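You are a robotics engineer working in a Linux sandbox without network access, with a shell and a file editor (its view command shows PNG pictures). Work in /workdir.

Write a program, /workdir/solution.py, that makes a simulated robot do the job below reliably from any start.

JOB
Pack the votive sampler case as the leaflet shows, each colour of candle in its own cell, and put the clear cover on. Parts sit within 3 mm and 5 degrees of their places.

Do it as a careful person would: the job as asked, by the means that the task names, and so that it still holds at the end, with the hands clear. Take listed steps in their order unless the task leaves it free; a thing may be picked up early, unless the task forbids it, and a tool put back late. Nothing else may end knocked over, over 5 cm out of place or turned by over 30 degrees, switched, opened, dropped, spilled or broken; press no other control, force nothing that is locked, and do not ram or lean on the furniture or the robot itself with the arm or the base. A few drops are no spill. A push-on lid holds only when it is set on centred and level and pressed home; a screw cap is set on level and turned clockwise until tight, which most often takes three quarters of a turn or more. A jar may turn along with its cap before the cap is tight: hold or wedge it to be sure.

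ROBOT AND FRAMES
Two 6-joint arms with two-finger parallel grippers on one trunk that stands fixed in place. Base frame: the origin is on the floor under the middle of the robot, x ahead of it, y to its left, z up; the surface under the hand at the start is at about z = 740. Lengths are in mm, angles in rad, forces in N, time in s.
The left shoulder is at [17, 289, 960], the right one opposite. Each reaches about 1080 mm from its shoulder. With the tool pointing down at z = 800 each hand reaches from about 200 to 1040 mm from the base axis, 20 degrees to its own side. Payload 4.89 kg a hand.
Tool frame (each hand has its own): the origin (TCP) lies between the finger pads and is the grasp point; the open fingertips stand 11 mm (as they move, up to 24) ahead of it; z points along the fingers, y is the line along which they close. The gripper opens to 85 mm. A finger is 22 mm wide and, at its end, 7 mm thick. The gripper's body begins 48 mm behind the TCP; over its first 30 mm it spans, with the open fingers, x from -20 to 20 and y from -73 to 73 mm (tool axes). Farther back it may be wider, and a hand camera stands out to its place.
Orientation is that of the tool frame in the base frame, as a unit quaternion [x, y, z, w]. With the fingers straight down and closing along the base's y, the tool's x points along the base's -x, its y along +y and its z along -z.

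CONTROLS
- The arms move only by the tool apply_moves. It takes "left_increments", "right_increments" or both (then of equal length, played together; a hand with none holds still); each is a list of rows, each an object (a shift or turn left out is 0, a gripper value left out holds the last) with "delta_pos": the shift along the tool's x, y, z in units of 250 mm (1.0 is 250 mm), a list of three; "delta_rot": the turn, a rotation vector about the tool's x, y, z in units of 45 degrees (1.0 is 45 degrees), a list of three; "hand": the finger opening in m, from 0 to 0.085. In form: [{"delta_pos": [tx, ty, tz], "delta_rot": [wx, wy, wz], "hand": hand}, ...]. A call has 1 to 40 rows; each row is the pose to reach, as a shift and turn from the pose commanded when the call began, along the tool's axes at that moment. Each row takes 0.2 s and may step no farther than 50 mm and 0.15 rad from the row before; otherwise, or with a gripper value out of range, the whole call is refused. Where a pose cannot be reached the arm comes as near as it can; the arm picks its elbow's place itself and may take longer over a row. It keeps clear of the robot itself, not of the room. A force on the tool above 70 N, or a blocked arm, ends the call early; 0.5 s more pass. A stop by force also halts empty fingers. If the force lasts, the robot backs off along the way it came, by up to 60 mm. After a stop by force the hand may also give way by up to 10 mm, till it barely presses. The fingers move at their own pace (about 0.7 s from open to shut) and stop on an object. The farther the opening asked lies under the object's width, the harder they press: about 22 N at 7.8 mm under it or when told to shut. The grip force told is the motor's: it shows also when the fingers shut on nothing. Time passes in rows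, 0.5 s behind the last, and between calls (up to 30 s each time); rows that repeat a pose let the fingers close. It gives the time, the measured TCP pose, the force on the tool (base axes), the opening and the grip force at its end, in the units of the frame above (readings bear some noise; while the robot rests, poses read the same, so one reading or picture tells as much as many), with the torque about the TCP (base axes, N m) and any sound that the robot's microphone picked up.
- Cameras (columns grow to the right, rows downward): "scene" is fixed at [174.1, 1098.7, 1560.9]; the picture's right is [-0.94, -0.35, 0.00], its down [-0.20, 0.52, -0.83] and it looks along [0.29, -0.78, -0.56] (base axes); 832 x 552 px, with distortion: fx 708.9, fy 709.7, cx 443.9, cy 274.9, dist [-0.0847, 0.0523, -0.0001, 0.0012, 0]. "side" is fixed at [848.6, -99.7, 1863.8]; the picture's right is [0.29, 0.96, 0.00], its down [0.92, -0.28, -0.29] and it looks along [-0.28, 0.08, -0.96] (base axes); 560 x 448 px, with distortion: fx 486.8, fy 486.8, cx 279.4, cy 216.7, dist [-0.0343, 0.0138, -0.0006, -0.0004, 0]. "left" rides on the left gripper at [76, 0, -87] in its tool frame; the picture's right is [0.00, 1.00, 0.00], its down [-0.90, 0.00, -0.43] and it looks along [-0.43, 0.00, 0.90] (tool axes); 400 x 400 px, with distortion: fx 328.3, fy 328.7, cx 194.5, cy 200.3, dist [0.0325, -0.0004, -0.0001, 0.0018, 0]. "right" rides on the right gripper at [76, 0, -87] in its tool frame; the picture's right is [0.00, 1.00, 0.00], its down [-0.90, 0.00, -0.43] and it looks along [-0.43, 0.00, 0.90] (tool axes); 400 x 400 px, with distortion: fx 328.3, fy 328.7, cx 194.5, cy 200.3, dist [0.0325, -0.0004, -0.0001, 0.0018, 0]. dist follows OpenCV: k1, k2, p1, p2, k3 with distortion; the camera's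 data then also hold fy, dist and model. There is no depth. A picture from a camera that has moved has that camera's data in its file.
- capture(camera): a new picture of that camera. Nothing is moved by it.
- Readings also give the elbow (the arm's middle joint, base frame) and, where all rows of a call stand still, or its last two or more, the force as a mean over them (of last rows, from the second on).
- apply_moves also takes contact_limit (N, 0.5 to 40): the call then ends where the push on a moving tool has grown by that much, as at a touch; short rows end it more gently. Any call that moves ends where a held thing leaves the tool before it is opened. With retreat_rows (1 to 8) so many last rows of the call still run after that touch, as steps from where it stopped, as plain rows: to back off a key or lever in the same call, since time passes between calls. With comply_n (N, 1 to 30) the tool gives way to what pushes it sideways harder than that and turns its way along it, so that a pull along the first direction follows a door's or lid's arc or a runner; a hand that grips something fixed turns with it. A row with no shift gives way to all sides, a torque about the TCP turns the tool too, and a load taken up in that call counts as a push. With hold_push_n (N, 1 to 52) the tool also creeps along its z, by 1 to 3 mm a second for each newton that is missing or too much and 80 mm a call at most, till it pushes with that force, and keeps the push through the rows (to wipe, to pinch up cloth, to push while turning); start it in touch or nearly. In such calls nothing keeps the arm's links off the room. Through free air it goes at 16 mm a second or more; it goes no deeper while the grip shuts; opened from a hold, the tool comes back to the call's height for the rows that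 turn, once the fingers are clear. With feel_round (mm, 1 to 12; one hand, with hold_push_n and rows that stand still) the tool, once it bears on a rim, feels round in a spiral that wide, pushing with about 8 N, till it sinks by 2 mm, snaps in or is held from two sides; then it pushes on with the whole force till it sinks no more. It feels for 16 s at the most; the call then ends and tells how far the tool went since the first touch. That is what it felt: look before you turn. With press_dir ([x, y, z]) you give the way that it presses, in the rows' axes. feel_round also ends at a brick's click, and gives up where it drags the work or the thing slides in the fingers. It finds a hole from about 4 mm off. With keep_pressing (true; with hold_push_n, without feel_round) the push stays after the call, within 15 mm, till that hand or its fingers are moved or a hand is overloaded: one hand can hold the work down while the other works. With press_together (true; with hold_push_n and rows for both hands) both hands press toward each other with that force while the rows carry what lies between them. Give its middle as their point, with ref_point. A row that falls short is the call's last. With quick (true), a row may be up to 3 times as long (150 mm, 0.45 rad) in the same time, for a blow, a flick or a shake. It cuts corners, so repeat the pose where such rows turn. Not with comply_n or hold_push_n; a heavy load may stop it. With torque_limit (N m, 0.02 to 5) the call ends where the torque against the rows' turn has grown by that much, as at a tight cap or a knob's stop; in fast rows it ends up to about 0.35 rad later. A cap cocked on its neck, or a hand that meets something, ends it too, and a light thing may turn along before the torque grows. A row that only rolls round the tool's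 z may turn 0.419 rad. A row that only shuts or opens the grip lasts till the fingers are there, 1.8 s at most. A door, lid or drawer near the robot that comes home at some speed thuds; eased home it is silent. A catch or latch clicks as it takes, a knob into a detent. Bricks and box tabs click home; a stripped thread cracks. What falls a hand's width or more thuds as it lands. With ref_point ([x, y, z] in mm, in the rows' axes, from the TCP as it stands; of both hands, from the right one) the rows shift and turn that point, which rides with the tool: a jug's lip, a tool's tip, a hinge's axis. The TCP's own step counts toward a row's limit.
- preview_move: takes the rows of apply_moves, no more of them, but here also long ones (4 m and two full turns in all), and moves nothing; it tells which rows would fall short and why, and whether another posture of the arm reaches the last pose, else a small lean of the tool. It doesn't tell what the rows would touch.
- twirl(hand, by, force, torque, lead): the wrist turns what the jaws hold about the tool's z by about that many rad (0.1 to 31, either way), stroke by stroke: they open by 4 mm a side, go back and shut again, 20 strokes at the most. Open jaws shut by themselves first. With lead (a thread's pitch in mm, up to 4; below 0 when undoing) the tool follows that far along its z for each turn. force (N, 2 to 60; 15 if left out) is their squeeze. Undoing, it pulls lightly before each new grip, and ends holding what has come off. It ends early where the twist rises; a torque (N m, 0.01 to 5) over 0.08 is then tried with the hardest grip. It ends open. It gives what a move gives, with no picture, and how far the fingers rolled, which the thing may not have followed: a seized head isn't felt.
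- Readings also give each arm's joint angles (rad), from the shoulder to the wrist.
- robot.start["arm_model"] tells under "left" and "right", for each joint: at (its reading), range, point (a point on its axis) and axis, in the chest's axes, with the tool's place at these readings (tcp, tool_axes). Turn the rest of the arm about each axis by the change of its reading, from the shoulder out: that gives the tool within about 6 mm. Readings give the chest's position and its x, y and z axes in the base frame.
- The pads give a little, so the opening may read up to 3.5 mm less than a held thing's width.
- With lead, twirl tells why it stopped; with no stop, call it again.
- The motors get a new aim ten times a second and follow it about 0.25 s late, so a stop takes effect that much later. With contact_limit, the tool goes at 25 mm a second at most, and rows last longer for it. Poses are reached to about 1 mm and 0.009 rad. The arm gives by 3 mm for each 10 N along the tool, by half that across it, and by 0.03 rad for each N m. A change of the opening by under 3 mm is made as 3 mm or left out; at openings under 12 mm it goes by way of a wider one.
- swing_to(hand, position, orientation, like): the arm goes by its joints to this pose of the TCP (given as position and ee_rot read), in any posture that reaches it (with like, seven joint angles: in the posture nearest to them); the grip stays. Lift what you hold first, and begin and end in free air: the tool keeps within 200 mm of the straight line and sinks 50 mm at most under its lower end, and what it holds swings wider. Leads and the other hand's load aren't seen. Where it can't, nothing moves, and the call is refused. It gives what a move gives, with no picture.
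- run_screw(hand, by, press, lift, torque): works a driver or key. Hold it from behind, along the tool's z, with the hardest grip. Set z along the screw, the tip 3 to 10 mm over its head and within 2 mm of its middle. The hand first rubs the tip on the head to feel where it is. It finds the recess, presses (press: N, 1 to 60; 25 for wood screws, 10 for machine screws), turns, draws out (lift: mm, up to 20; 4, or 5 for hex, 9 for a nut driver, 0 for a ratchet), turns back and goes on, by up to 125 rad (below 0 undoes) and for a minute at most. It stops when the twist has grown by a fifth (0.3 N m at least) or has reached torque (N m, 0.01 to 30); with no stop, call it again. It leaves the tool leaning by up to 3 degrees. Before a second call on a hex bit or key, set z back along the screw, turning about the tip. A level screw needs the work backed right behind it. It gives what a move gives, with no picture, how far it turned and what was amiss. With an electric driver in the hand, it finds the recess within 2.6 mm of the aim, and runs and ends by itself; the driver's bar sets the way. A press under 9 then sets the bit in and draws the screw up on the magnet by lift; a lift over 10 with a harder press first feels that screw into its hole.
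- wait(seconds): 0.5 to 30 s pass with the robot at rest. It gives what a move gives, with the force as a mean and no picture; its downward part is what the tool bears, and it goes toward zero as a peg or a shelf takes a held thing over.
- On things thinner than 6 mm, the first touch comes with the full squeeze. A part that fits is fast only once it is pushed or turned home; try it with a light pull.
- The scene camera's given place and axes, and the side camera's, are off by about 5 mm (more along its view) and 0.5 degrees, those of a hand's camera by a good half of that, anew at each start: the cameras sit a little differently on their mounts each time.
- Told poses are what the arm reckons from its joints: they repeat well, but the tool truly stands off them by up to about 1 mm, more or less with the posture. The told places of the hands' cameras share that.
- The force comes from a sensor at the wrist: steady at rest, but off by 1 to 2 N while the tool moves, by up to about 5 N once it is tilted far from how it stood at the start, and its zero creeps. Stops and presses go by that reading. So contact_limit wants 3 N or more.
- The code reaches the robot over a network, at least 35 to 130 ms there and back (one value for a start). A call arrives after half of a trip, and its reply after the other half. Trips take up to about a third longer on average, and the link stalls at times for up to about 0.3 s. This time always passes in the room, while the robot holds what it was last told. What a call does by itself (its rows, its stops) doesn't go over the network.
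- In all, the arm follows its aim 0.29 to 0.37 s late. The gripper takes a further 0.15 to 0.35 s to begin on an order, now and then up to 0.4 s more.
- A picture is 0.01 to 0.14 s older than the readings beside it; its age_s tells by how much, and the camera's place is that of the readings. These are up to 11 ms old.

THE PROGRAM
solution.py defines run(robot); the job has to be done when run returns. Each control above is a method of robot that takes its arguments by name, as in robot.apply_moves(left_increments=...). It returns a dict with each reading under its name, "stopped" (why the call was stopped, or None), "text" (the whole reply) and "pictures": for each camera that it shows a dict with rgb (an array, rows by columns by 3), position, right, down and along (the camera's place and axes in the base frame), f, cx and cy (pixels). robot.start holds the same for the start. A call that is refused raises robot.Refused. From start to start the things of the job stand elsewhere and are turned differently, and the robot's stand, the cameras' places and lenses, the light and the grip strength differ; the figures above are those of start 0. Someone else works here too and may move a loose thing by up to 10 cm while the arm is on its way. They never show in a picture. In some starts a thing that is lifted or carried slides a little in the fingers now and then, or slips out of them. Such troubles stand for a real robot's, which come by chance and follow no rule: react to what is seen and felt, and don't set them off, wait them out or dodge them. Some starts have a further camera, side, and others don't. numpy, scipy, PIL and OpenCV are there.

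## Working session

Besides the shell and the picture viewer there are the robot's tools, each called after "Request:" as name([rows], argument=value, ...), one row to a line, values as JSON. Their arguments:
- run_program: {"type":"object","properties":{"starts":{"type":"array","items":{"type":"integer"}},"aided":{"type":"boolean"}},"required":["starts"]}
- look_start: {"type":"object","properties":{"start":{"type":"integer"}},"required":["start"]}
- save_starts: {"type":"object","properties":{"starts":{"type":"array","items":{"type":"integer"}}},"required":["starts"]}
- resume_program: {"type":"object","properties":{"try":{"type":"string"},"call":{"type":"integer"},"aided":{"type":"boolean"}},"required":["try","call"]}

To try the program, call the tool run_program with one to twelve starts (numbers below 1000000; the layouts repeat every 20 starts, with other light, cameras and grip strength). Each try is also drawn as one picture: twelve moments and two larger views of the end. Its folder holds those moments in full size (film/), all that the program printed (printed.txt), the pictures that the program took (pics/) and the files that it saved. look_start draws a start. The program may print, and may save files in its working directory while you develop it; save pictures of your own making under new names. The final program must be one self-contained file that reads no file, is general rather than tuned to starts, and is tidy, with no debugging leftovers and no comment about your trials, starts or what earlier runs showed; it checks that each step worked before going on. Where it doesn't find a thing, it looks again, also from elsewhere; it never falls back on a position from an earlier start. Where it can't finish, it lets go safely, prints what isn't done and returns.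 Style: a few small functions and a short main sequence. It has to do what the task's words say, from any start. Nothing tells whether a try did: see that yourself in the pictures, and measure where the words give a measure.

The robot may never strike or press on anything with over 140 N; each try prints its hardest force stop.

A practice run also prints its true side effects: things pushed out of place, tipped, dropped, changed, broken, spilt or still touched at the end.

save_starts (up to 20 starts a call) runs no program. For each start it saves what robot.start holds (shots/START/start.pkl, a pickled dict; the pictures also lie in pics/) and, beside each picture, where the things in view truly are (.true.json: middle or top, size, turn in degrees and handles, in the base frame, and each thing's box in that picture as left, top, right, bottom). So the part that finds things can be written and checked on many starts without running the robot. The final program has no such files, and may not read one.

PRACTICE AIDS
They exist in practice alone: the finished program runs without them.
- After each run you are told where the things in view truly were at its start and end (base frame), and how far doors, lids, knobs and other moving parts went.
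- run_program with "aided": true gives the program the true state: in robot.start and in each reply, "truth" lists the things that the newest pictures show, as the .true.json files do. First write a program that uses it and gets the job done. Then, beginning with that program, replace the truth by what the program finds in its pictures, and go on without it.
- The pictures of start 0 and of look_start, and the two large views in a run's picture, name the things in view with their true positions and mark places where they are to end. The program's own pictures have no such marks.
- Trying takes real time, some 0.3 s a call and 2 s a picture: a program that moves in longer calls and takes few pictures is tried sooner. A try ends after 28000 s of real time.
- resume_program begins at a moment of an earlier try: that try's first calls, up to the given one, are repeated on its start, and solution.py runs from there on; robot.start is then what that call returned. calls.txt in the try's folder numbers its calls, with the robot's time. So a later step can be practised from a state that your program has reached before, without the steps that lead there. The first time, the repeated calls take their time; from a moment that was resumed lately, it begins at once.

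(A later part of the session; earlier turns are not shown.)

View /workdir/v/a.png

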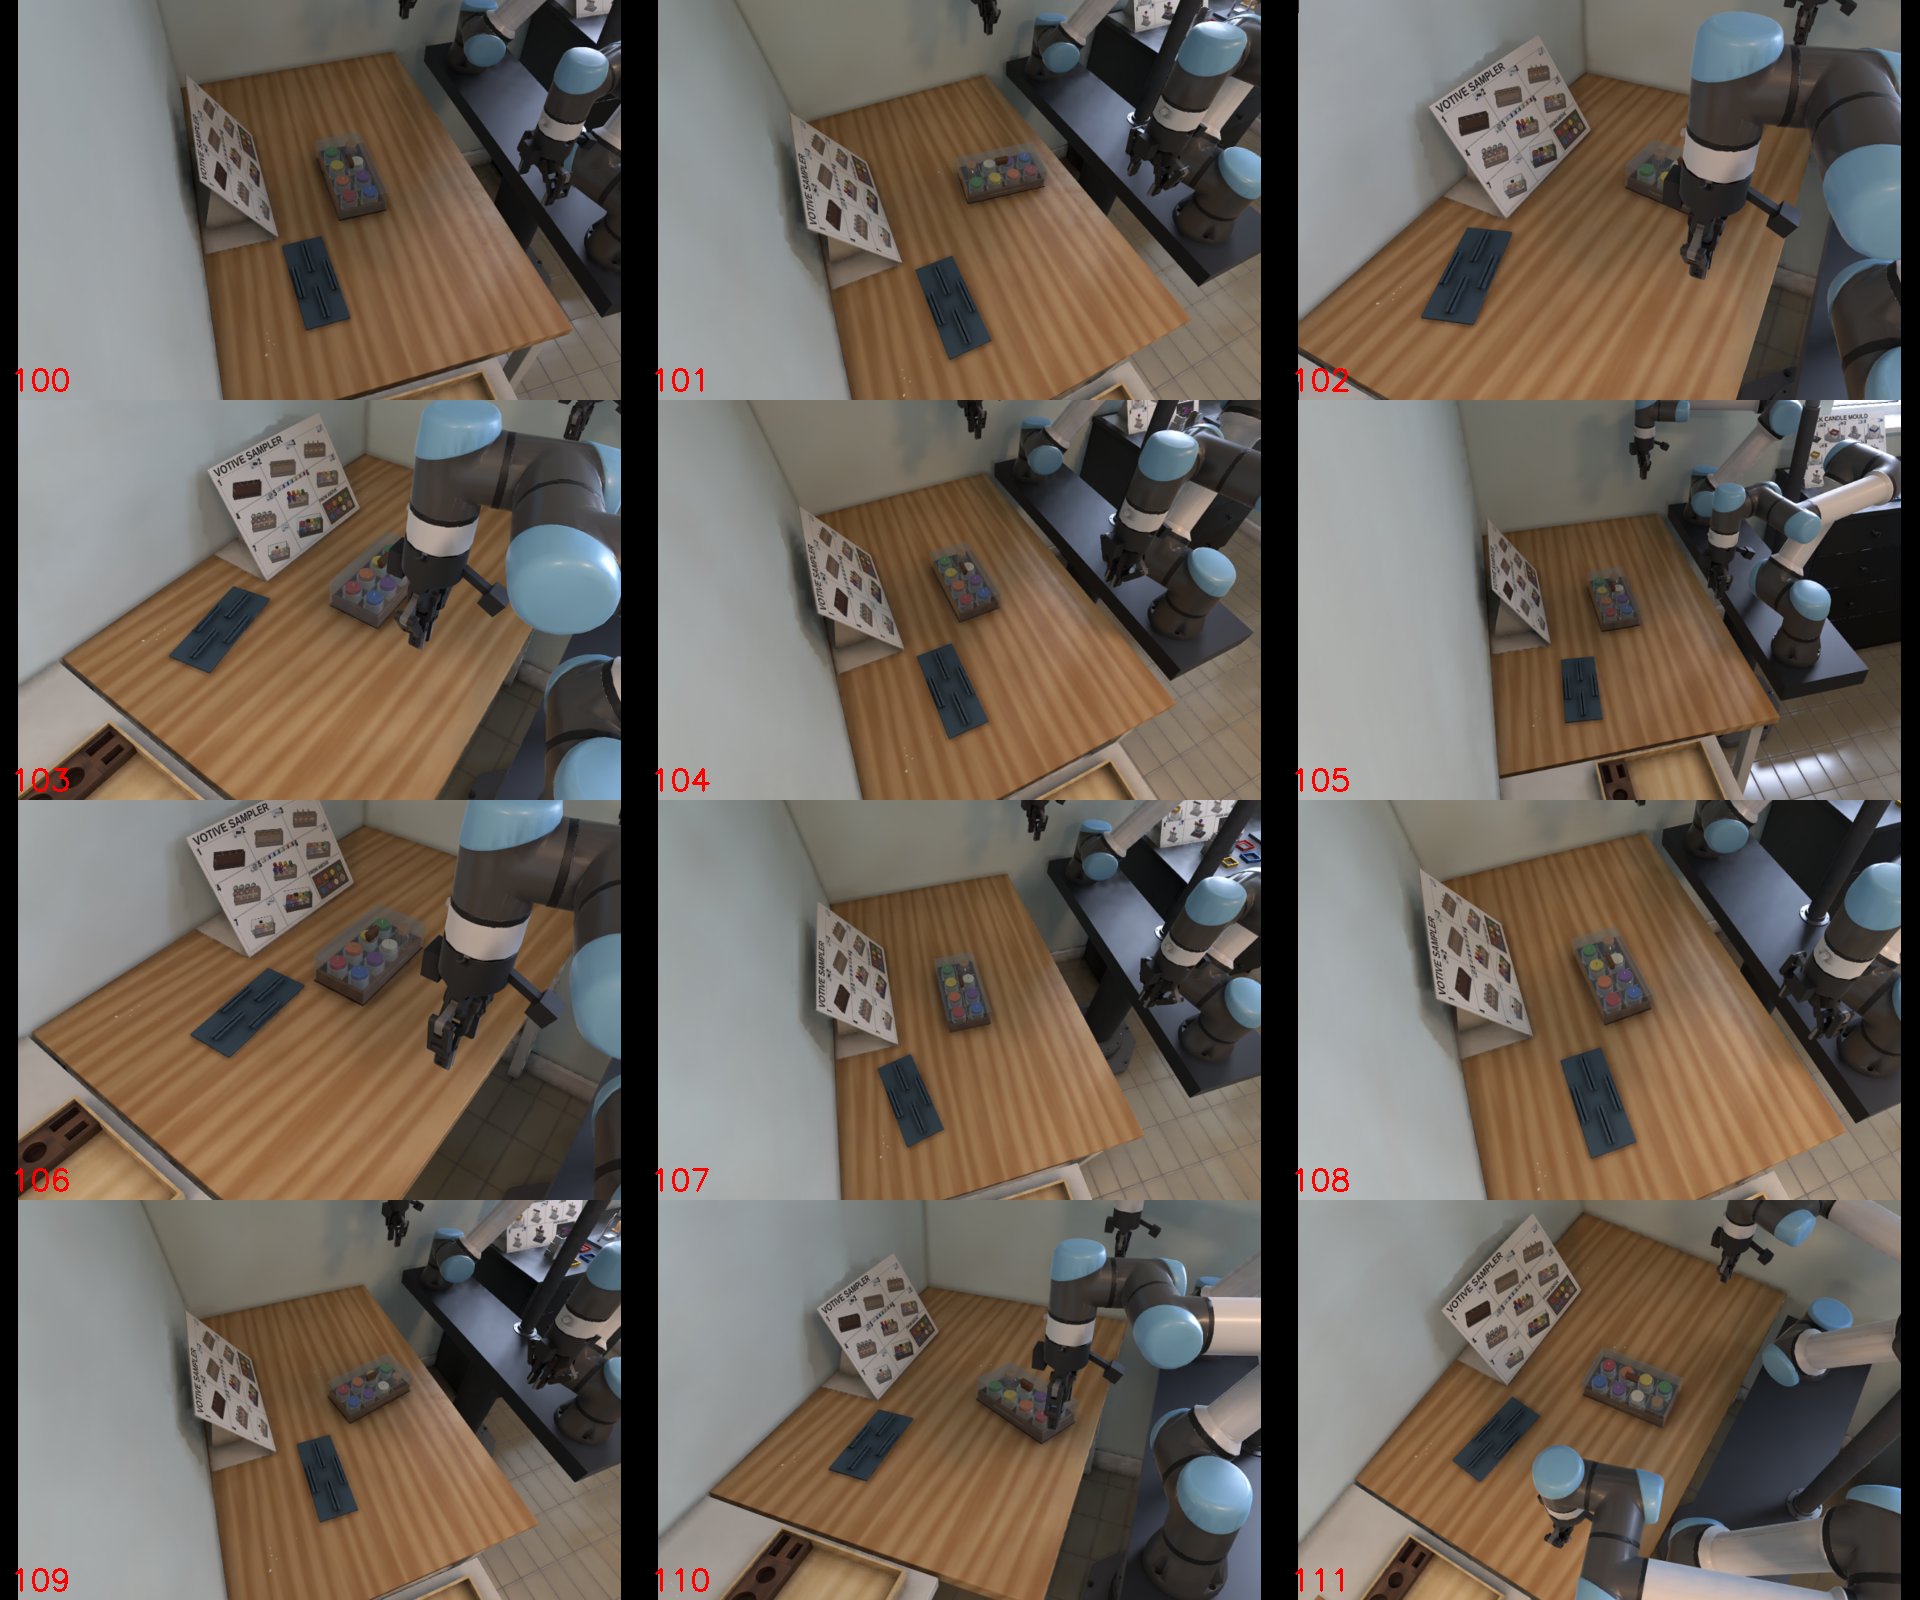

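```bash
cd /workdir; rm -f v/a.png; python3 - <<'E'
import glob,cv2,numpy as np
ims=[]
for s in range(100,112):
    fs=sorted(glob.glob(f'runs/033_start{s}/pics/*.png'),key=lambda f:int(f.split('/')[-1].split('_')[0]))
    for f in fs[-3:-2]:
        im=cv2.imread(f); cv2.putText(im,str(s),(10,390),0,1,(0,0,255),2); ims.append(im)
m=np.vstack([np.hstack(ims[i:i+4]) for i in range(0,12,4)])
cv2.imwrite('v/a.png',m)
E
tail -5 runs/033_start100/calls.txt; cat runs/033_start100/printed.txt; ls; ls runs/033_start100/pics | grep -v -E 'left|right'
```

```text
750 1200.2 s apply_moves
751 1201.9 s apply_moves
752 1203.5 s apply_moves
753 1207.2 s apply_moves
754 1208.6 s apply_moves
Setback: the orange is not where it was
Setback: the right arm stopped in row 5 (right hand): the held thing left the tool; the commanded pose is now the measured one
The case is packed and covered.
__pycache__
base.py
brief.sh
col.py
dev.py
dev2.py
dev3.py
dev4.py
drop.py
drop2.py
drop3.py
e1.py
final_033.py
fit_case.py
flat.pkl
geo.py
mk.sh
mkdrop.sh
mkdrop2.sh
mkdrop3.sh
mont.py
mounts.pkl
o1.txt
o2.txt
p1.py
p1_old.py
p1_v2.py
p1_v3.py
p1_v4.py
p1_v5.py
p1_vision.py
p2.py
p2_v2.py
p2_v3.py
p2_v4.py
p2_v5.py
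pics
prog.py
res.py
runs
shots
solution.py
start0
strays.pkl
strays2.pkl
t_after.py
t_cal.py
t_close.py
t_det.py
t_div.py
t_ex.py
t_f.py
t_flat0.py
t_flat1.py
t_flat2.py
t_flat3.py
t_inv.py
t_inv2.py
t_inv3.py
t_leaf.py
t_lie.py
t_p2.py
t_phys.py
t_plan.py
t_prof.py
t_q.py
t_r.py
t_re.py
t_reg.py
t_rest.py
t_rest2.py
t_room.py
t_s.py
t_s2.py
t_s3.py
t_s4.py
t_s5.py
t_s6.py
t_shape.py
t_show.py
t_slip.py
t_survey.py
t_wall.py
t_x.py
t_zoom.py
tail.py
v
vis.py
worlds.pkl
000_scene.json
000_scene.png
000_side.json
000_side.png
```

View /workdir/v/a.png

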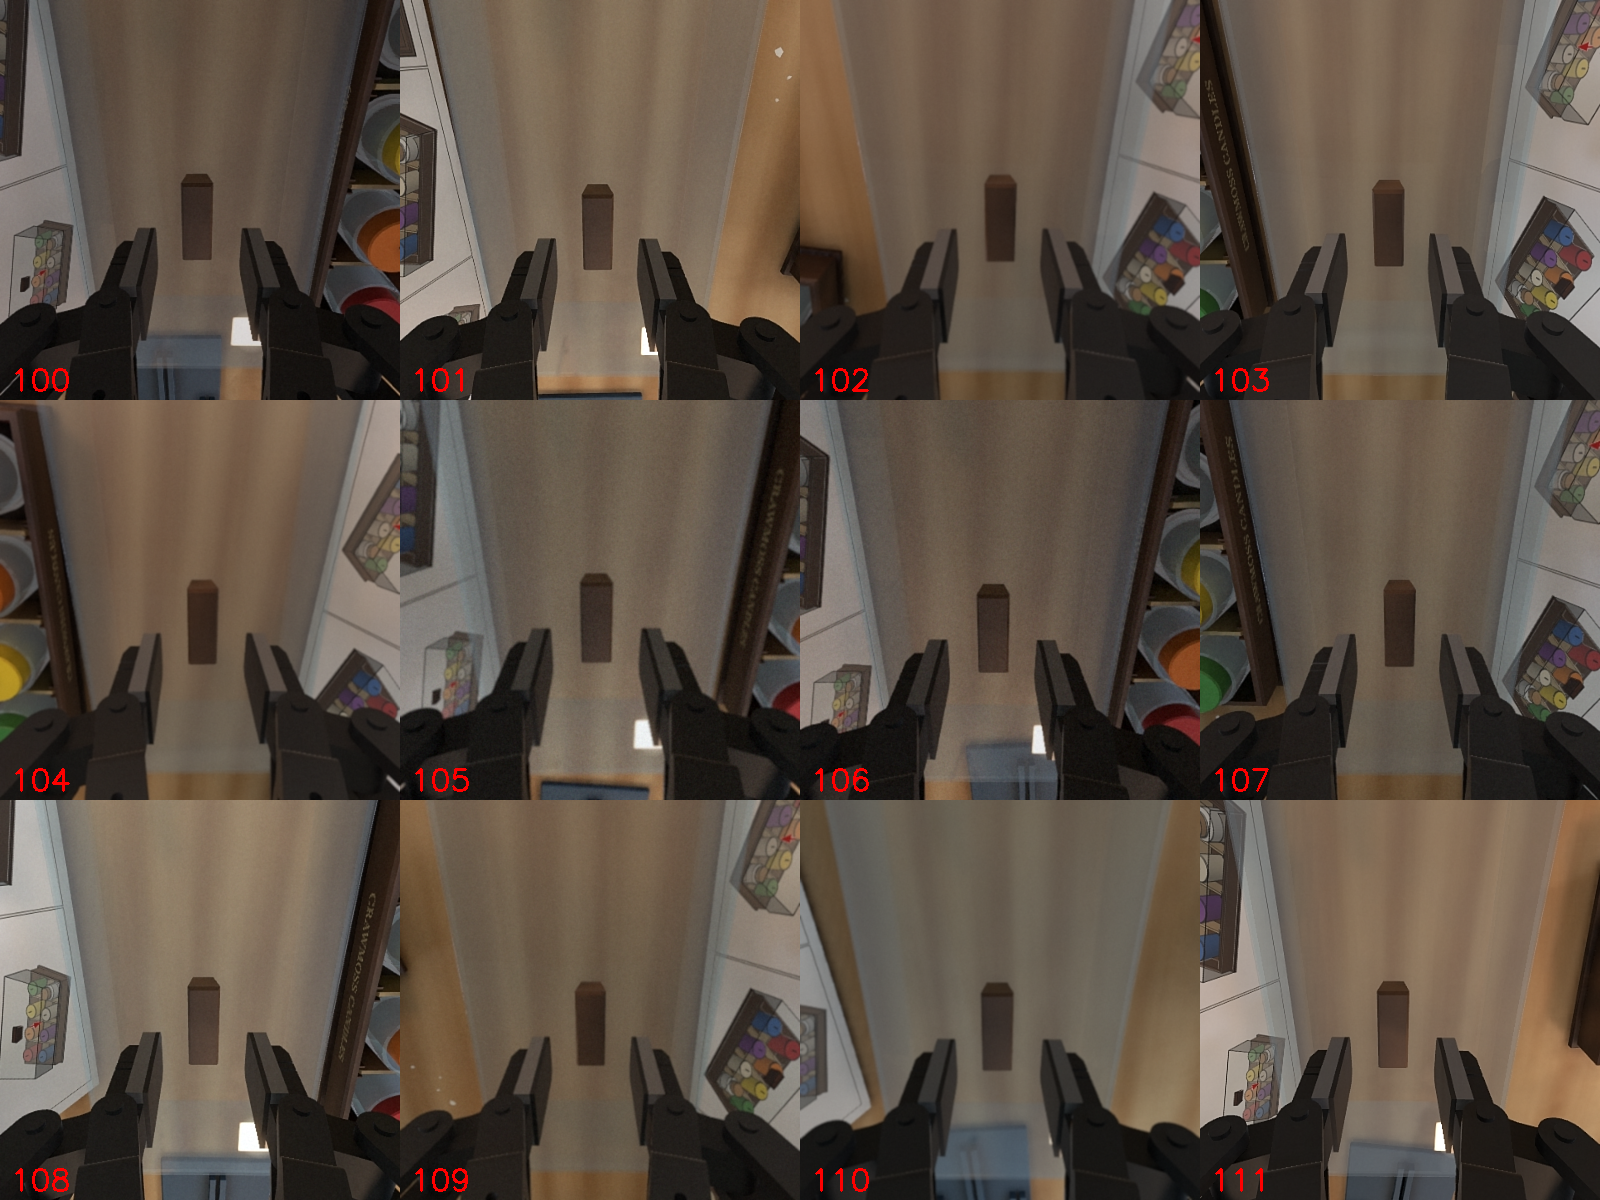

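Request:
run_program(starts=[112,113,114,115,116,117,118,119])

```text
start 112: the program ran to its end; ended at 1133 s after 700 calls; force stops 0; side effects: none; picture: runs/034_start112/film.png
truly, at the start (base frame, mm): sampler case middle [428.0, -15.0, 757.0], turned 151.0 degrees; long divider middle [765.0, 288.0, 760.0], turned -90.0 degrees; short divider middle [726.0, 354.0, 760.0], turned -90.0 degrees; short divider middle [725.0, 222.0, 760.0], turned -90.0 degrees; short divider middle [685.0, 288.0, 760.0], turned -90.0 degrees; votive glass middle [399.0, 308.0, 760.0], turned 17.0 degrees; votive candle middle [539.0, -225.0, 767.0], turned -37.0 degrees; votive glass middle [593.0, 213.0, 760.0], turned 163.0 degrees; votive candle middle [577.0, -386.0, 767.0], turned -94.0 degrees; votive glass middle [577.0, 296.0, 760.0], turned -104.0 degrees; votive candle middle [622.0, -312.0, 767.0], turned 46.0 degrees; votive glass middle [506.0, 393.0, 760.0], turned 160.0 degrees; votive candle middle [462.0, -200.0, 767.0], turned 130.0 degrees; votive glass middle [437.0, 215.0, 760.0], turned 176.0 degrees; votive candle middle [659.0, -228.0, 767.0], turned 158.0 degrees; votive glass middle [876.0, 365.0, 760.0], turned -164.0 degrees
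truly, at the end (base frame, mm): sampler case middle [429.0, -16.0, 757.0], turned 151.0 degrees; long divider middle [429.0, -16.0, 759.0], turned -29.0 degrees; short divider middle [481.0, -45.0, 759.0], turned 61.0 degrees; short divider middle [378.0, 12.0, 759.0], turned -119.0 degrees; short divider middle [429.0, -16.0, 759.0], turned 61.0 degrees; votive glass middle [470.0, -5.0, 765.0], turned -57.0 degrees; votive candle middle [366.0, 52.0, 777.0], turned -22.0 degrees; votive glass middle [521.0, -33.0, 765.0], turned 94.0 degrees; votive candle middle [418.0, 24.0, 777.0], turned -73.0 degrees; votive glass middle [338.0, 2.0, 765.0], turned 180.0 degrees; votive candle middle [470.0, -5.0, 777.0], turned 58.0 degrees; votive glass middle [390.0, -27.0, 765.0], turned 75.0 degrees; votive candle middle [521.0, -33.0, 777.0], turned 130.0 degrees; votive glass middle [366.0, 53.0, 765.0], turned 119.0 degrees; votive candle middle [338.0, 1.0, 777.0], turned 143.0 degrees; votive glass middle [441.0, -56.0, 765.0], turned 120.0 degrees
Setback: the white is not where it was
The case is packed and covered.

start 113: the program ran to its end; ended at 1034 s after 637 calls; force stops 0; side effects: none; picture: runs/034_start113/film.png
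truly, at the start (base frame, mm): sampler case middle [513.0, -74.0, 757.0], turned -162.0 degrees; long divider middle [802.0, 204.0, 760.0], turned -95.0 degrees; short divider middle [768.0, 273.0, 760.0], turned -95.0 degrees; short divider middle [757.0, 142.0, 760.0], turned -95.0 degrees; short divider middle [722.0, 211.0, 760.0], turned -95.0 degrees; votive glass middle [587.0, 87.0, 760.0], turned -120.0 degrees; votive candle middle [548.0, -420.0, 767.0], turned 55.0 degrees; votive glass middle [669.0, 444.0, 760.0], turned 142.0 degrees; votive candle middle [618.0, -440.0, 767.0], turned 138.0 degrees; votive glass middle [571.0, 163.0, 760.0], turned -180.0 degrees; votive candle middle [668.0, -283.0, 767.0], turned -44.0 degrees; votive glass middle [449.0, 78.0, 760.0], turned -145.0 degrees; votive candle middle [545.0, -532.0, 767.0], turned -120.0 degrees; votive glass middle [561.0, 248.0, 760.0], turned -174.0 degrees; votive candle middle [757.0, -308.0, 767.0], turned 105.0 degrees; votive glass middle [878.0, 260.0, 760.0], turned 45.0 degrees
truly, at the end (base frame, mm): sampler case middle [514.0, -73.0, 757.0], turned -162.0 degrees; long divider middle [514.0, -73.0, 759.0], turned 18.0 degrees; short divider middle [458.0, -91.0, 759.0], turned 108.0 degrees; short divider middle [515.0, -73.0, 759.0], turned -72.0 degrees; short divider middle [571.0, -55.0, 759.0], turned 108.0 degrees; votive glass middle [607.0, -73.0, 765.0], turned -131.0 degrees; votive candle middle [608.0, -73.0, 777.0], turned 134.0 degrees; votive glass middle [476.0, -54.0, 765.0], turned 100.0 degrees; votive candle middle [551.0, -92.0, 777.0], turned -137.0 degrees; votive glass middle [494.0, -110.0, 765.0], turned 170.0 degrees; votive candle middle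 [494.0, -111.0, 777.0], turned 18.0 degrees; votive glass middle [551.0, -92.0, 765.0], turned -140.0 degrees; votive candle middle [439.0, -128.0, 777.0], turned -27.0 degrees; votive glass middle [438.0, -128.0, 765.0], turned 160.0 degrees; votive candle middle [589.0, -18.0, 777.0], turned 167.0 degrees; votive glass middle [533.0, -36.0, 765.0], turned 18.0 degrees
The case is packed and covered.

start 114: the program ran to its end; ended at 1155 s after 691 calls; force stops 0; side effects: none; picture: runs/034_start114/film.png
truly, at the start (base frame, mm): sampler case middle [550.0, -9.0, 757.0], turned -3.0 degrees; long divider middle [898.0, 308.0, 760.0], turned -87.0 degrees; short divider middle [855.0, 372.0, 760.0], turned -87.0 degrees; short divider middle [861.0, 240.0, 760.0], turned -87.0 degrees; short divider middle [818.0, 304.0, 760.0], turned -87.0 degrees; votive glass middle [691.0, 127.0, 760.0], turned -146.0 degrees; votive candle middle [731.0, -251.0, 767.0], turned -100.0 degrees; votive glass middle [574.0, 400.0, 760.0], turned 82.0 degrees; votive candle middle [748.0, -164.0, 767.0], turned 149.0 degrees; votive glass middle [608.0, 301.0, 760.0], turned -11.0 degrees; votive candle middle [838.0, -168.0, 767.0], turned 169.0 degrees; votive glass middle [583.0, 229.0, 760.0], turned -9.0 degrees; votive candle middle [631.0, -380.0, 767.0], turned -13.0 degrees; votive glass middle [744.0, 351.0, 760.0], turned -125.0 degrees; votive candle middle [487.0, -285.0, 767.0], turned -168.0 degrees; votive glass middle [987.0, 208.0, 760.0], turned -105.0 degrees
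truly, at the end (base frame, mm): sampler case middle [552.0, -9.0, 757.0], turned -3.0 degrees; long divider middle [552.0, -9.0, 759.0], turned -3.0 degrees; short divider middle [611.0, -12.0, 759.0], turned 87.0 degrees; short divider middle [493.0, -6.0, 759.0], turned -93.0 degrees; short divider middle [552.0, -9.0, 759.0], turned 87.0 degrees; votive glass middle [465.0, 25.0, 765.0], turned -178.0 degrees; votive candle middle [465.0, 25.0, 777.0], turned -62.0 degrees; votive glass middle [520.0, -36.0, 765.0], turned 19.0 degrees; votive candle middle [525.0, 22.0, 777.0], turned 174.0 degrees; votive glass middle [582.0, 19.0, 765.0], turned -59.0 degrees; votive candle middle [583.0, 19.0, 777.0], turned -151.0 degrees; votive glass middle [524.0, 23.0, 765.0], turned -68.0 degrees; votive candle middle [642.0, 15.0, 777.0], turned 43.0 degrees; votive glass middle [462.0, -33.0, 765.0], turned -173.0 degrees; votive candle middle [462.0, -34.0, 777.0], turned -127.0 degrees; votive glass middle [641.0, 17.0, 765.0], turned -106.0 degrees
The case is packed and covered.

start 115: the program ran to its end; ended at 1142 s after 715 calls; force stops 0; side effects: none; picture: runs/034_start115/film.png
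truly, at the start (base frame, mm): sampler case middle [556.0, 22.0, 757.0], turned -85.0 degrees; long divider middle [730.0, 304.0, 760.0], turned -85.0 degrees; short divider middle [684.0, 366.0, 760.0], turned -85.0 degrees; short divider middle [696.0, 235.0, 760.0], turned -85.0 degrees; short divider middle [650.0, 296.0, 760.0], turned -85.0 degrees; votive glass middle [404.0, 38.0, 760.0], turned 136.0 degrees; votive candle middle [701.0, -236.0, 767.0], turned -8.0 degrees; votive glass middle [497.0, 231.0, 760.0], turned -140.0 degrees; votive candle middle [536.0, -200.0, 767.0], turned -173.0 degrees; votive glass middle [848.0, 237.0, 760.0], turned 159.0 degrees; votive candle middle [635.0, -217.0, 767.0], turned 133.0 degrees; votive glass middle [482.0, 552.0, 760.0], turned -153.0 degrees; votive candle middle [687.0, -358.0, 767.0], turned -180.0 degrees; votive glass middle [810.0, 379.0, 760.0], turned 100.0 degrees; votive candle middle [493.0, -335.0, 767.0], turned 24.0 degrees; votive glass middle [544.0, 323.0, 760.0], turned -159.0 degrees
truly, at the end (base frame, mm): sampler case middle [557.0, 22.0, 757.0], turned -85.0 degrees; long divider middle [557.0, 21.0, 759.0], turned -85.0 degrees; short divider middle [562.0, -37.0, 759.0], turned -175.0 degrees; short divider middle [552.0, 80.0, 759.0], turned 5.0 degrees; short divider middle [557.0, 21.0, 759.0], turned 5.0 degrees; votive glass middle [578.0, 113.0, 765.0], turned 127.0 degrees; votive candle middle [579.0, 111.0, 777.0], turned 30.0 degrees; votive glass middle [584.0, 54.0, 765.0], turned -178.0 degrees; votive candle middle [584.0, 52.0, 777.0], turned -139.0 degrees; votive glass middle [524.0, 48.0, 765.0], turned 151.0 degrees; votive candle middle [588.0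, -6.0, 777.0], turned -180.0 degrees; votive glass middle [531.0, -12.0, 765.0], turned 137.0 degrees; votive candle middle [593.0, -64.0, 777.0], turned -119.0 degrees; votive glass middle [520.0, 107.0, 765.0], turned 47.0 degrees; votive candle middle [521.0, 106.0, 777.0], turned 89.0 degrees; votive glass middle [593.0, -64.0, 765.0], turned 163.0 degrees
Setback: the blue is not where it was
The case is packed and covered.

start 116: the program ran to its end; ended at 1215 s after 758 calls; force stops 0; side effects: none; picture: runs/034_start116/film.png
truly, at the start (base frame, mm): sampler case middle [538.0, -34.0, 757.0], turned -1.0 degrees; long divider middle [809.0, 320.0, 760.0], turned -90.0 degrees; short divider middle [769.0, 386.0, 760.0], turned -90.0 degrees; short divider middle [769.0, 254.0, 760.0], turned -90.0 degrees; short divider middle [729.0, 320.0, 760.0], turned -90.0 degrees; votive glass middle [527.0, 209.0, 760.0], turned 46.0 degrees; votive candle middle [700.0, -283.0, 767.0], turned -81.0 degrees; votive glass middle [598.0, 317.0, 760.0], turned -107.0 degrees; votive candle middle [550.0, -424.0, 767.0], turned -87.0 degrees; votive glass middle [613.0, 196.0, 760.0], turned 14.0 degrees; votive candle middle [464.0, -178.0, 767.0], turned -47.0 degrees; votive glass middle [423.0, 206.0, 760.0], turned -56.0 degrees; votive candle middle [597.0, -347.0, 767.0], turned 133.0 degrees; votive glass middle [550.0, 432.0, 760.0], turned 36.0 degrees; votive candle middle [487.0, 134.0, 767.0], turned 162.0 degrees; votive glass middle [981.0, 283.0, 760.0], turned -61.0 degrees
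truly, at the end (base frame, mm): sampler case middle [539.0, -34.0, 757.0], turned -1.0 degrees; long divider middle [539.0, -34.0, 759.0], turned -1.0 degrees; short divider middle [598.0, -36.0, 759.0], turned 89.0 degrees; short divider middle [480.0, -33.0, 759.0], turned 89.0 degrees; short divider middle [539.0, -34.0, 759.0], turned 89.0 degrees; votive glass middle [569.0, -5.0, 765.0], turned 16.0 degrees; votive candle middle [451.0, -3.0, 777.0], turned -36.0 degrees; votive glass middle [628.0, -6.0, 765.0], turned -152.0 degrees; votive candle middle [510.0, -5.0, 777.0], turned -23.0 degrees; votive glass middle [451.0, -2.0, 765.0], turned -18.0 degrees; votive candle middle [569.0, -5.0, 777.0], turned -16.0 degrees; votive glass middle [509.0, -3.0, 765.0], turned -87.0 degrees; votive candle middle [628.0, -6.0, 777.0], turned -176.0 degrees; votive glass middle [508.0, -63.0, 765.0], turned -21.0 degrees; votive candle middle [450.0, -62.0, 777.0], turned 131.0 degrees; votive glass middle [450.0, -60.0, 765.0], turned -108.0 degrees
Setback: the left arm stopped in row 5 (left hand): the held thing left the tool; the commanded pose is now the measured one
Setback: the green is not where it was
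The case is packed and covered.

start 117: the program ran to its end; ended at 1225 s after 733 calls; force stops 0; side effects: none; picture: runs/034_start117/film.png
truly, at the start (base frame, mm): sampler case middle [551.0, -1.0, 757.0], turned 1.0 degrees; long divider middle [847.0, 321.0, 760.0], turned -96.0 degrees; short divider middle [815.0, 391.0, 760.0], turned -96.0 degrees; short divider middle [801.0, 260.0, 760.0], turned -96.0 degrees; short divider middle [768.0, 329.0, 760.0], turned -96.0 degrees; votive glass middle [625.0, 330.0, 760.0], turned 146.0 degrees; votive candle middle [941.0, -326.0, 767.0], turned 117.0 degrees; votive glass middle [608.0, 203.0, 760.0], turned -39.0 degrees; votive candle middle [818.0, -355.0, 767.0], turned -28.0 degrees; votive glass middle [822.0, 532.0, 760.0], turned 32.0 degrees; votive candle middle [677.0, -281.0, 767.0], turned 71.0 degrees; votive glass middle [695.0, 409.0, 760.0], turned -80.0 degrees; votive candle middle [828.0, -214.0, 767.0], turned -75.0 degrees; votive glass middle [685.0, 256.0, 760.0], turned -93.0 degrees; votive candle middle [604.0, -380.0, 767.0], turned 39.0 degrees; votive glass middle [965.0, 251.0, 760.0], turned -169.0 degrees
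truly, at the end (base frame, mm): sampler case middle [551.0, 0.0, 757.0], turned 1.0 degrees; long divider middle [551.0, 0.0, 759.0], turned -179.0 degrees; short divider middle [492.0, -2.0, 759.0], turned 91.0 degrees; short divider middle [610.0, 1.0, 759.0], turned 91.0 degrees; short divider middle [551.0, -1.0, 759.0], turned 91.0 degrees; votive glass middle [522.0, -30.0, 765.0], turned 105.0 degrees; votive candle middle [640.0, -28.0, 777.0], turned 164.0 degrees; votive glass middle [640.0, -26.0, 765.0], turned -70.0 degrees; votive candle middle [581.0, -29.0, 777.0], turned 23.0 degrees; votive glass middle [521.0, 28.0, 765.0], turned -24.0 degrees; votive candle middle [522.0, -31.0, 777.0], turned 151.0 degrees; votive glass middle [639.0, 32.0, 765.0], turned -137.0 degrees; votive candle middle [463.0, -33.0, 777.0], turned -34.0 degrees; votive glass middle [581.0, -28.0, 765.0], turned -133.0 degrees; votive candle middle [639.0, 31.0, 777.0], turned 100.0 degrees; votive glass middle [463.0, -31.0, 765.0], turned 148.0 degrees
Setback: the left arm stopped in row 5 (left hand): the held thing left the tool; the commanded pose is now the measured one
The case is packed and covered.

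start 118: the program ran to its end; ended at 1107 s after 673 calls; force stops 0; side effects: none; picture: runs/034_start118/film.png
truly, at the start (base frame, mm): sampler case middle [701.0, 10.0, 757.0], turned -90.0 degrees; long divider middle [906.0, 346.0, 760.0], turned -91.0 degrees; short divider middle [866.0, 412.0, 760.0], turned -91.0 degrees; short divider middle [865.0, 280.0, 760.0], turned -91.0 degrees; short divider middle [826.0, 347.0, 760.0], turned -91.0 degrees; votive glass middle [544.0, 252.0, 760.0], turned -161.0 degrees; votive candle middle [814.0, -489.0, 767.0], turned -109.0 degrees; votive glass middle [748.0, 241.0, 760.0], turned 173.0 degrees; votive candle middle [830.0, -143.0, 767.0], turned 64.0 degrees; votive glass middle [647.0, 342.0, 760.0], turned -25.0 degrees; votive candle middle [717.0, -315.0, 767.0], turned 80.0 degrees; votive glass middle [702.0, 446.0, 760.0], turned 70.0 degrees; votive candle middle [720.0, -232.0, 767.0], turned 105.0 degrees; votive glass middle [971.0, 313.0, 760.0], turned -68.0 degrees; votive candle middle [485.0, -396.0, 767.0], turned -55.0 degrees; votive glass middle [648.0, 245.0, 760.0], turned 87.0 degrees
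truly, at the end (base frame, mm): sampler case middle [701.0, 10.0, 757.0], turned -90.0 degrees; long divider middle [702.0, 10.0, 759.0], turned 90.0 degrees; short divider middle [702.0, -49.0, 759.0], turned -180.0 degrees; short divider middle [701.0, 69.0, 759.0], turned -180.0 degrees; short divider middle [701.0, 10.0, 759.0], turned -180.0 degrees; votive glass middle [730.0, -78.0, 765.0], turned 159.0 degrees; votive candle middle [730.0, 99.0, 777.0], turned -18.0 degrees; votive glass middle [730.0, 40.0, 765.0], turned 127.0 degrees; votive candle middle [731.0, 39.0, 777.0], turned 36.0 degrees; votive glass middle [671.0, 40.0, 765.0], turned -70.0 degrees; votive candle middle [732.0, -20.0, 777.0], turned 124.0 degrees; votive glass middle [673.0, -20.0, 765.0], turned 15.0 degrees; votive candle middle [731.0, -78.0, 777.0], turned 144.0 degrees; votive glass middle [672.0, 99.0, 765.0], turned -114.0 degrees; votive candle middle [672.0, 98.0, 777.0], turned 1.0 degrees; votive glass middle [730.0, -19.0, 765.0], turned 43.0 degrees
The case is packed and covered.

start 119: the program ran to its end; ended at 1205 s after 746 calls; force stops 0; side effects: none; picture: runs/034_start119/film.png
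truly, at the start (base frame, mm): sampler case middle [556.0, 40.0, 757.0], turned -7.0 degrees; long divider middle [909.0, 320.0, 760.0], turned -90.0 degrees; short divider middle [869.0, 386.0, 760.0], turned -90.0 degrees; short divider middle [869.0, 254.0, 760.0], turned -90.0 degrees; short divider middle [829.0, 320.0, 760.0], turned -90.0 degrees; votive glass middle [550.0, 293.0, 760.0], turned 101.0 degrees; votive candle middle [955.0, -309.0, 767.0], turned -91.0 degrees; votive glass middle [1058.0, 233.0, 760.0], turned 144.0 degrees; votive candle middle [556.0, -279.0, 767.0], turned -124.0 degrees; votive glass middle [627.0, 414.0, 760.0], turned -174.0 degrees; votive candle middle [642.0, -362.0, 767.0], turned -18.0 degrees; votive glass middle [722.0, 401.0, 760.0], turned -28.0 degrees; votive candle middle [763.0, -215.0, 767.0], turned -53.0 degrees; votive glass middle [746.0, 215.0, 760.0], turned 126.0 degrees; votive candle middle [862.0, -194.0, 767.0], turned -117.0 degrees; votive glass middle [769.0, 481.0, 760.0], turned 70.0 degrees
truly, at the end (base frame, mm): sampler case middle [557.0, 40.0, 757.0], turned -7.0 degrees; long divider middle [558.0, 40.0, 759.0], turned 173.0 degrees; short divider middle [616.0, 32.0, 759.0], turned 83.0 degrees; short divider middle [499.0, 48.0, 759.0], turned -97.0 degrees; short divider middle [557.0, 40.0, 759.0], turned 83.0 degrees; votive glass middle [474.0, 81.0, 765.0], turned 49.0 degrees; votive candle middle [473.0, 81.0, 777.0], turned -68.0 degrees; votive glass middle [467.0, 23.0, 765.0], turned 123.0 degrees; votive candle middle [531.0, 73.0, 777.0], turned -90.0 degrees; votive glass middle [649.0, 58.0, 765.0], turned 120.0 degrees; votive candle middle [591.0, 65.0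, 777.0], turned 31.0 degrees; votive glass middle [591.0, 66.0, 765.0], turned -94.0 degrees; votive candle middle [649.0, 58.0, 777.0], turned 1.0 degrees; votive glass middle [532.0, 73.0, 765.0], turned 77.0 degrees; votive candle middle [466.0, 22.0, 777.0], turned -92.0 degrees; votive glass middle [523.0, 16.0, 765.0], turned -3.0 degrees
Setback: the glass is not where it was
The case is packed and covered.
```

```bash
cd /workdir; cmp solution.py final_033.py && echo same; ls runs | grep 034; rm -f v/a.png v/b.png; python3 - <<'E'
import glob,cv2,numpy as np
ims=[];ends=[]
for s in range(100,120):
    d=glob.glob(f'runs/03[34]_start{s}')[0]
    fs=sorted(glob.glob(d+'/pics/*.png'),key=lambda f:int(f.split('/')[-1].split('_')[0]))
    im=cv2.imread(fs[-2]); cv2.putText(im,str(s),(10,390),0,1,(0,0,255),2); ims.append(im)
    if s>=112:
        im=cv2.imread(sorted(glob.glob(d+'/film/11_*.png'))[0]); cv2.putText(im,str(s),(10,390),0,1,(0,0,255),2); ends.append(im)
cv2.imwrite('v/a.png',np.vstack([np.hstack(ims[i:i+5]) for i in range(0,20,5)]))
ends.append(ends[0]*0)
cv2.imwrite('v/b.png',np.vstack([np.hstack(ends[i:i+3]) for i in range(0,9,3)]))
E
for d in runs/03[34]_start*; do echo "== $d"; cut -c1-110 $d/printed.txt; done
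```

```text
same
034_start112
034_start113
034_start114
034_start115
034_start116
034_start117
034_start118
034_start119
== runs/033_start100
Setback: the orange is not where it was
Setback: the right arm stopped in row 5 (right hand): the held thing left the tool; the commanded pose is now 
The case is packed and covered.
== runs/033_start101
Setback: the glass is not where it was
The case is packed and covered.
== runs/033_start102
The case is packed and covered.
== runs/033_start103
The case is packed and covered.
== runs/033_start104
The case is packed and covered.
== runs/033_start105
The case is packed and covered.
== runs/033_start106
The case is packed and covered.
== runs/033_start107
The case is packed and covered.
== runs/033_start108
Setback: the left arm stopped in row 4 (left hand): the held thing left the tool; the commanded pose is now th
Setback: the red is not where it was
Setback: the right arm stopped in row 5 (right hand): the held thing left the tool; the commanded pose is now 
The case is packed and covered.
== runs/033_start109
The case is packed and covered.
== runs/033_start110
Setback: the green is not where it was
The case is packed and covered.
== runs/033_start111
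The case is packed and covered.
== runs/034_start112
Setback: the white is not where it was
The case is packed and covered.
== runs/034_start113
The case is packed and covered.
== runs/034_start114
The case is packed and covered.
== runs/034_start115
Setback: the blue is not where it was
The case is packed and covered.
== runs/034_start116
Setback: the left arm stopped in row 5 (left hand): the held thing left the tool; the commanded pose is now th
Setback: the green is not where it was
The case is packed and covered.
== runs/034_start117
Setback: the left arm stopped in row 5 (left hand): the held thing left the tool; the commanded pose is now th
The case is packed and covered.
== runs/034_start118
The case is packed and covered.
== runs/034_start119
Setback: the glass is not where it was
The case is packed and covered.
```

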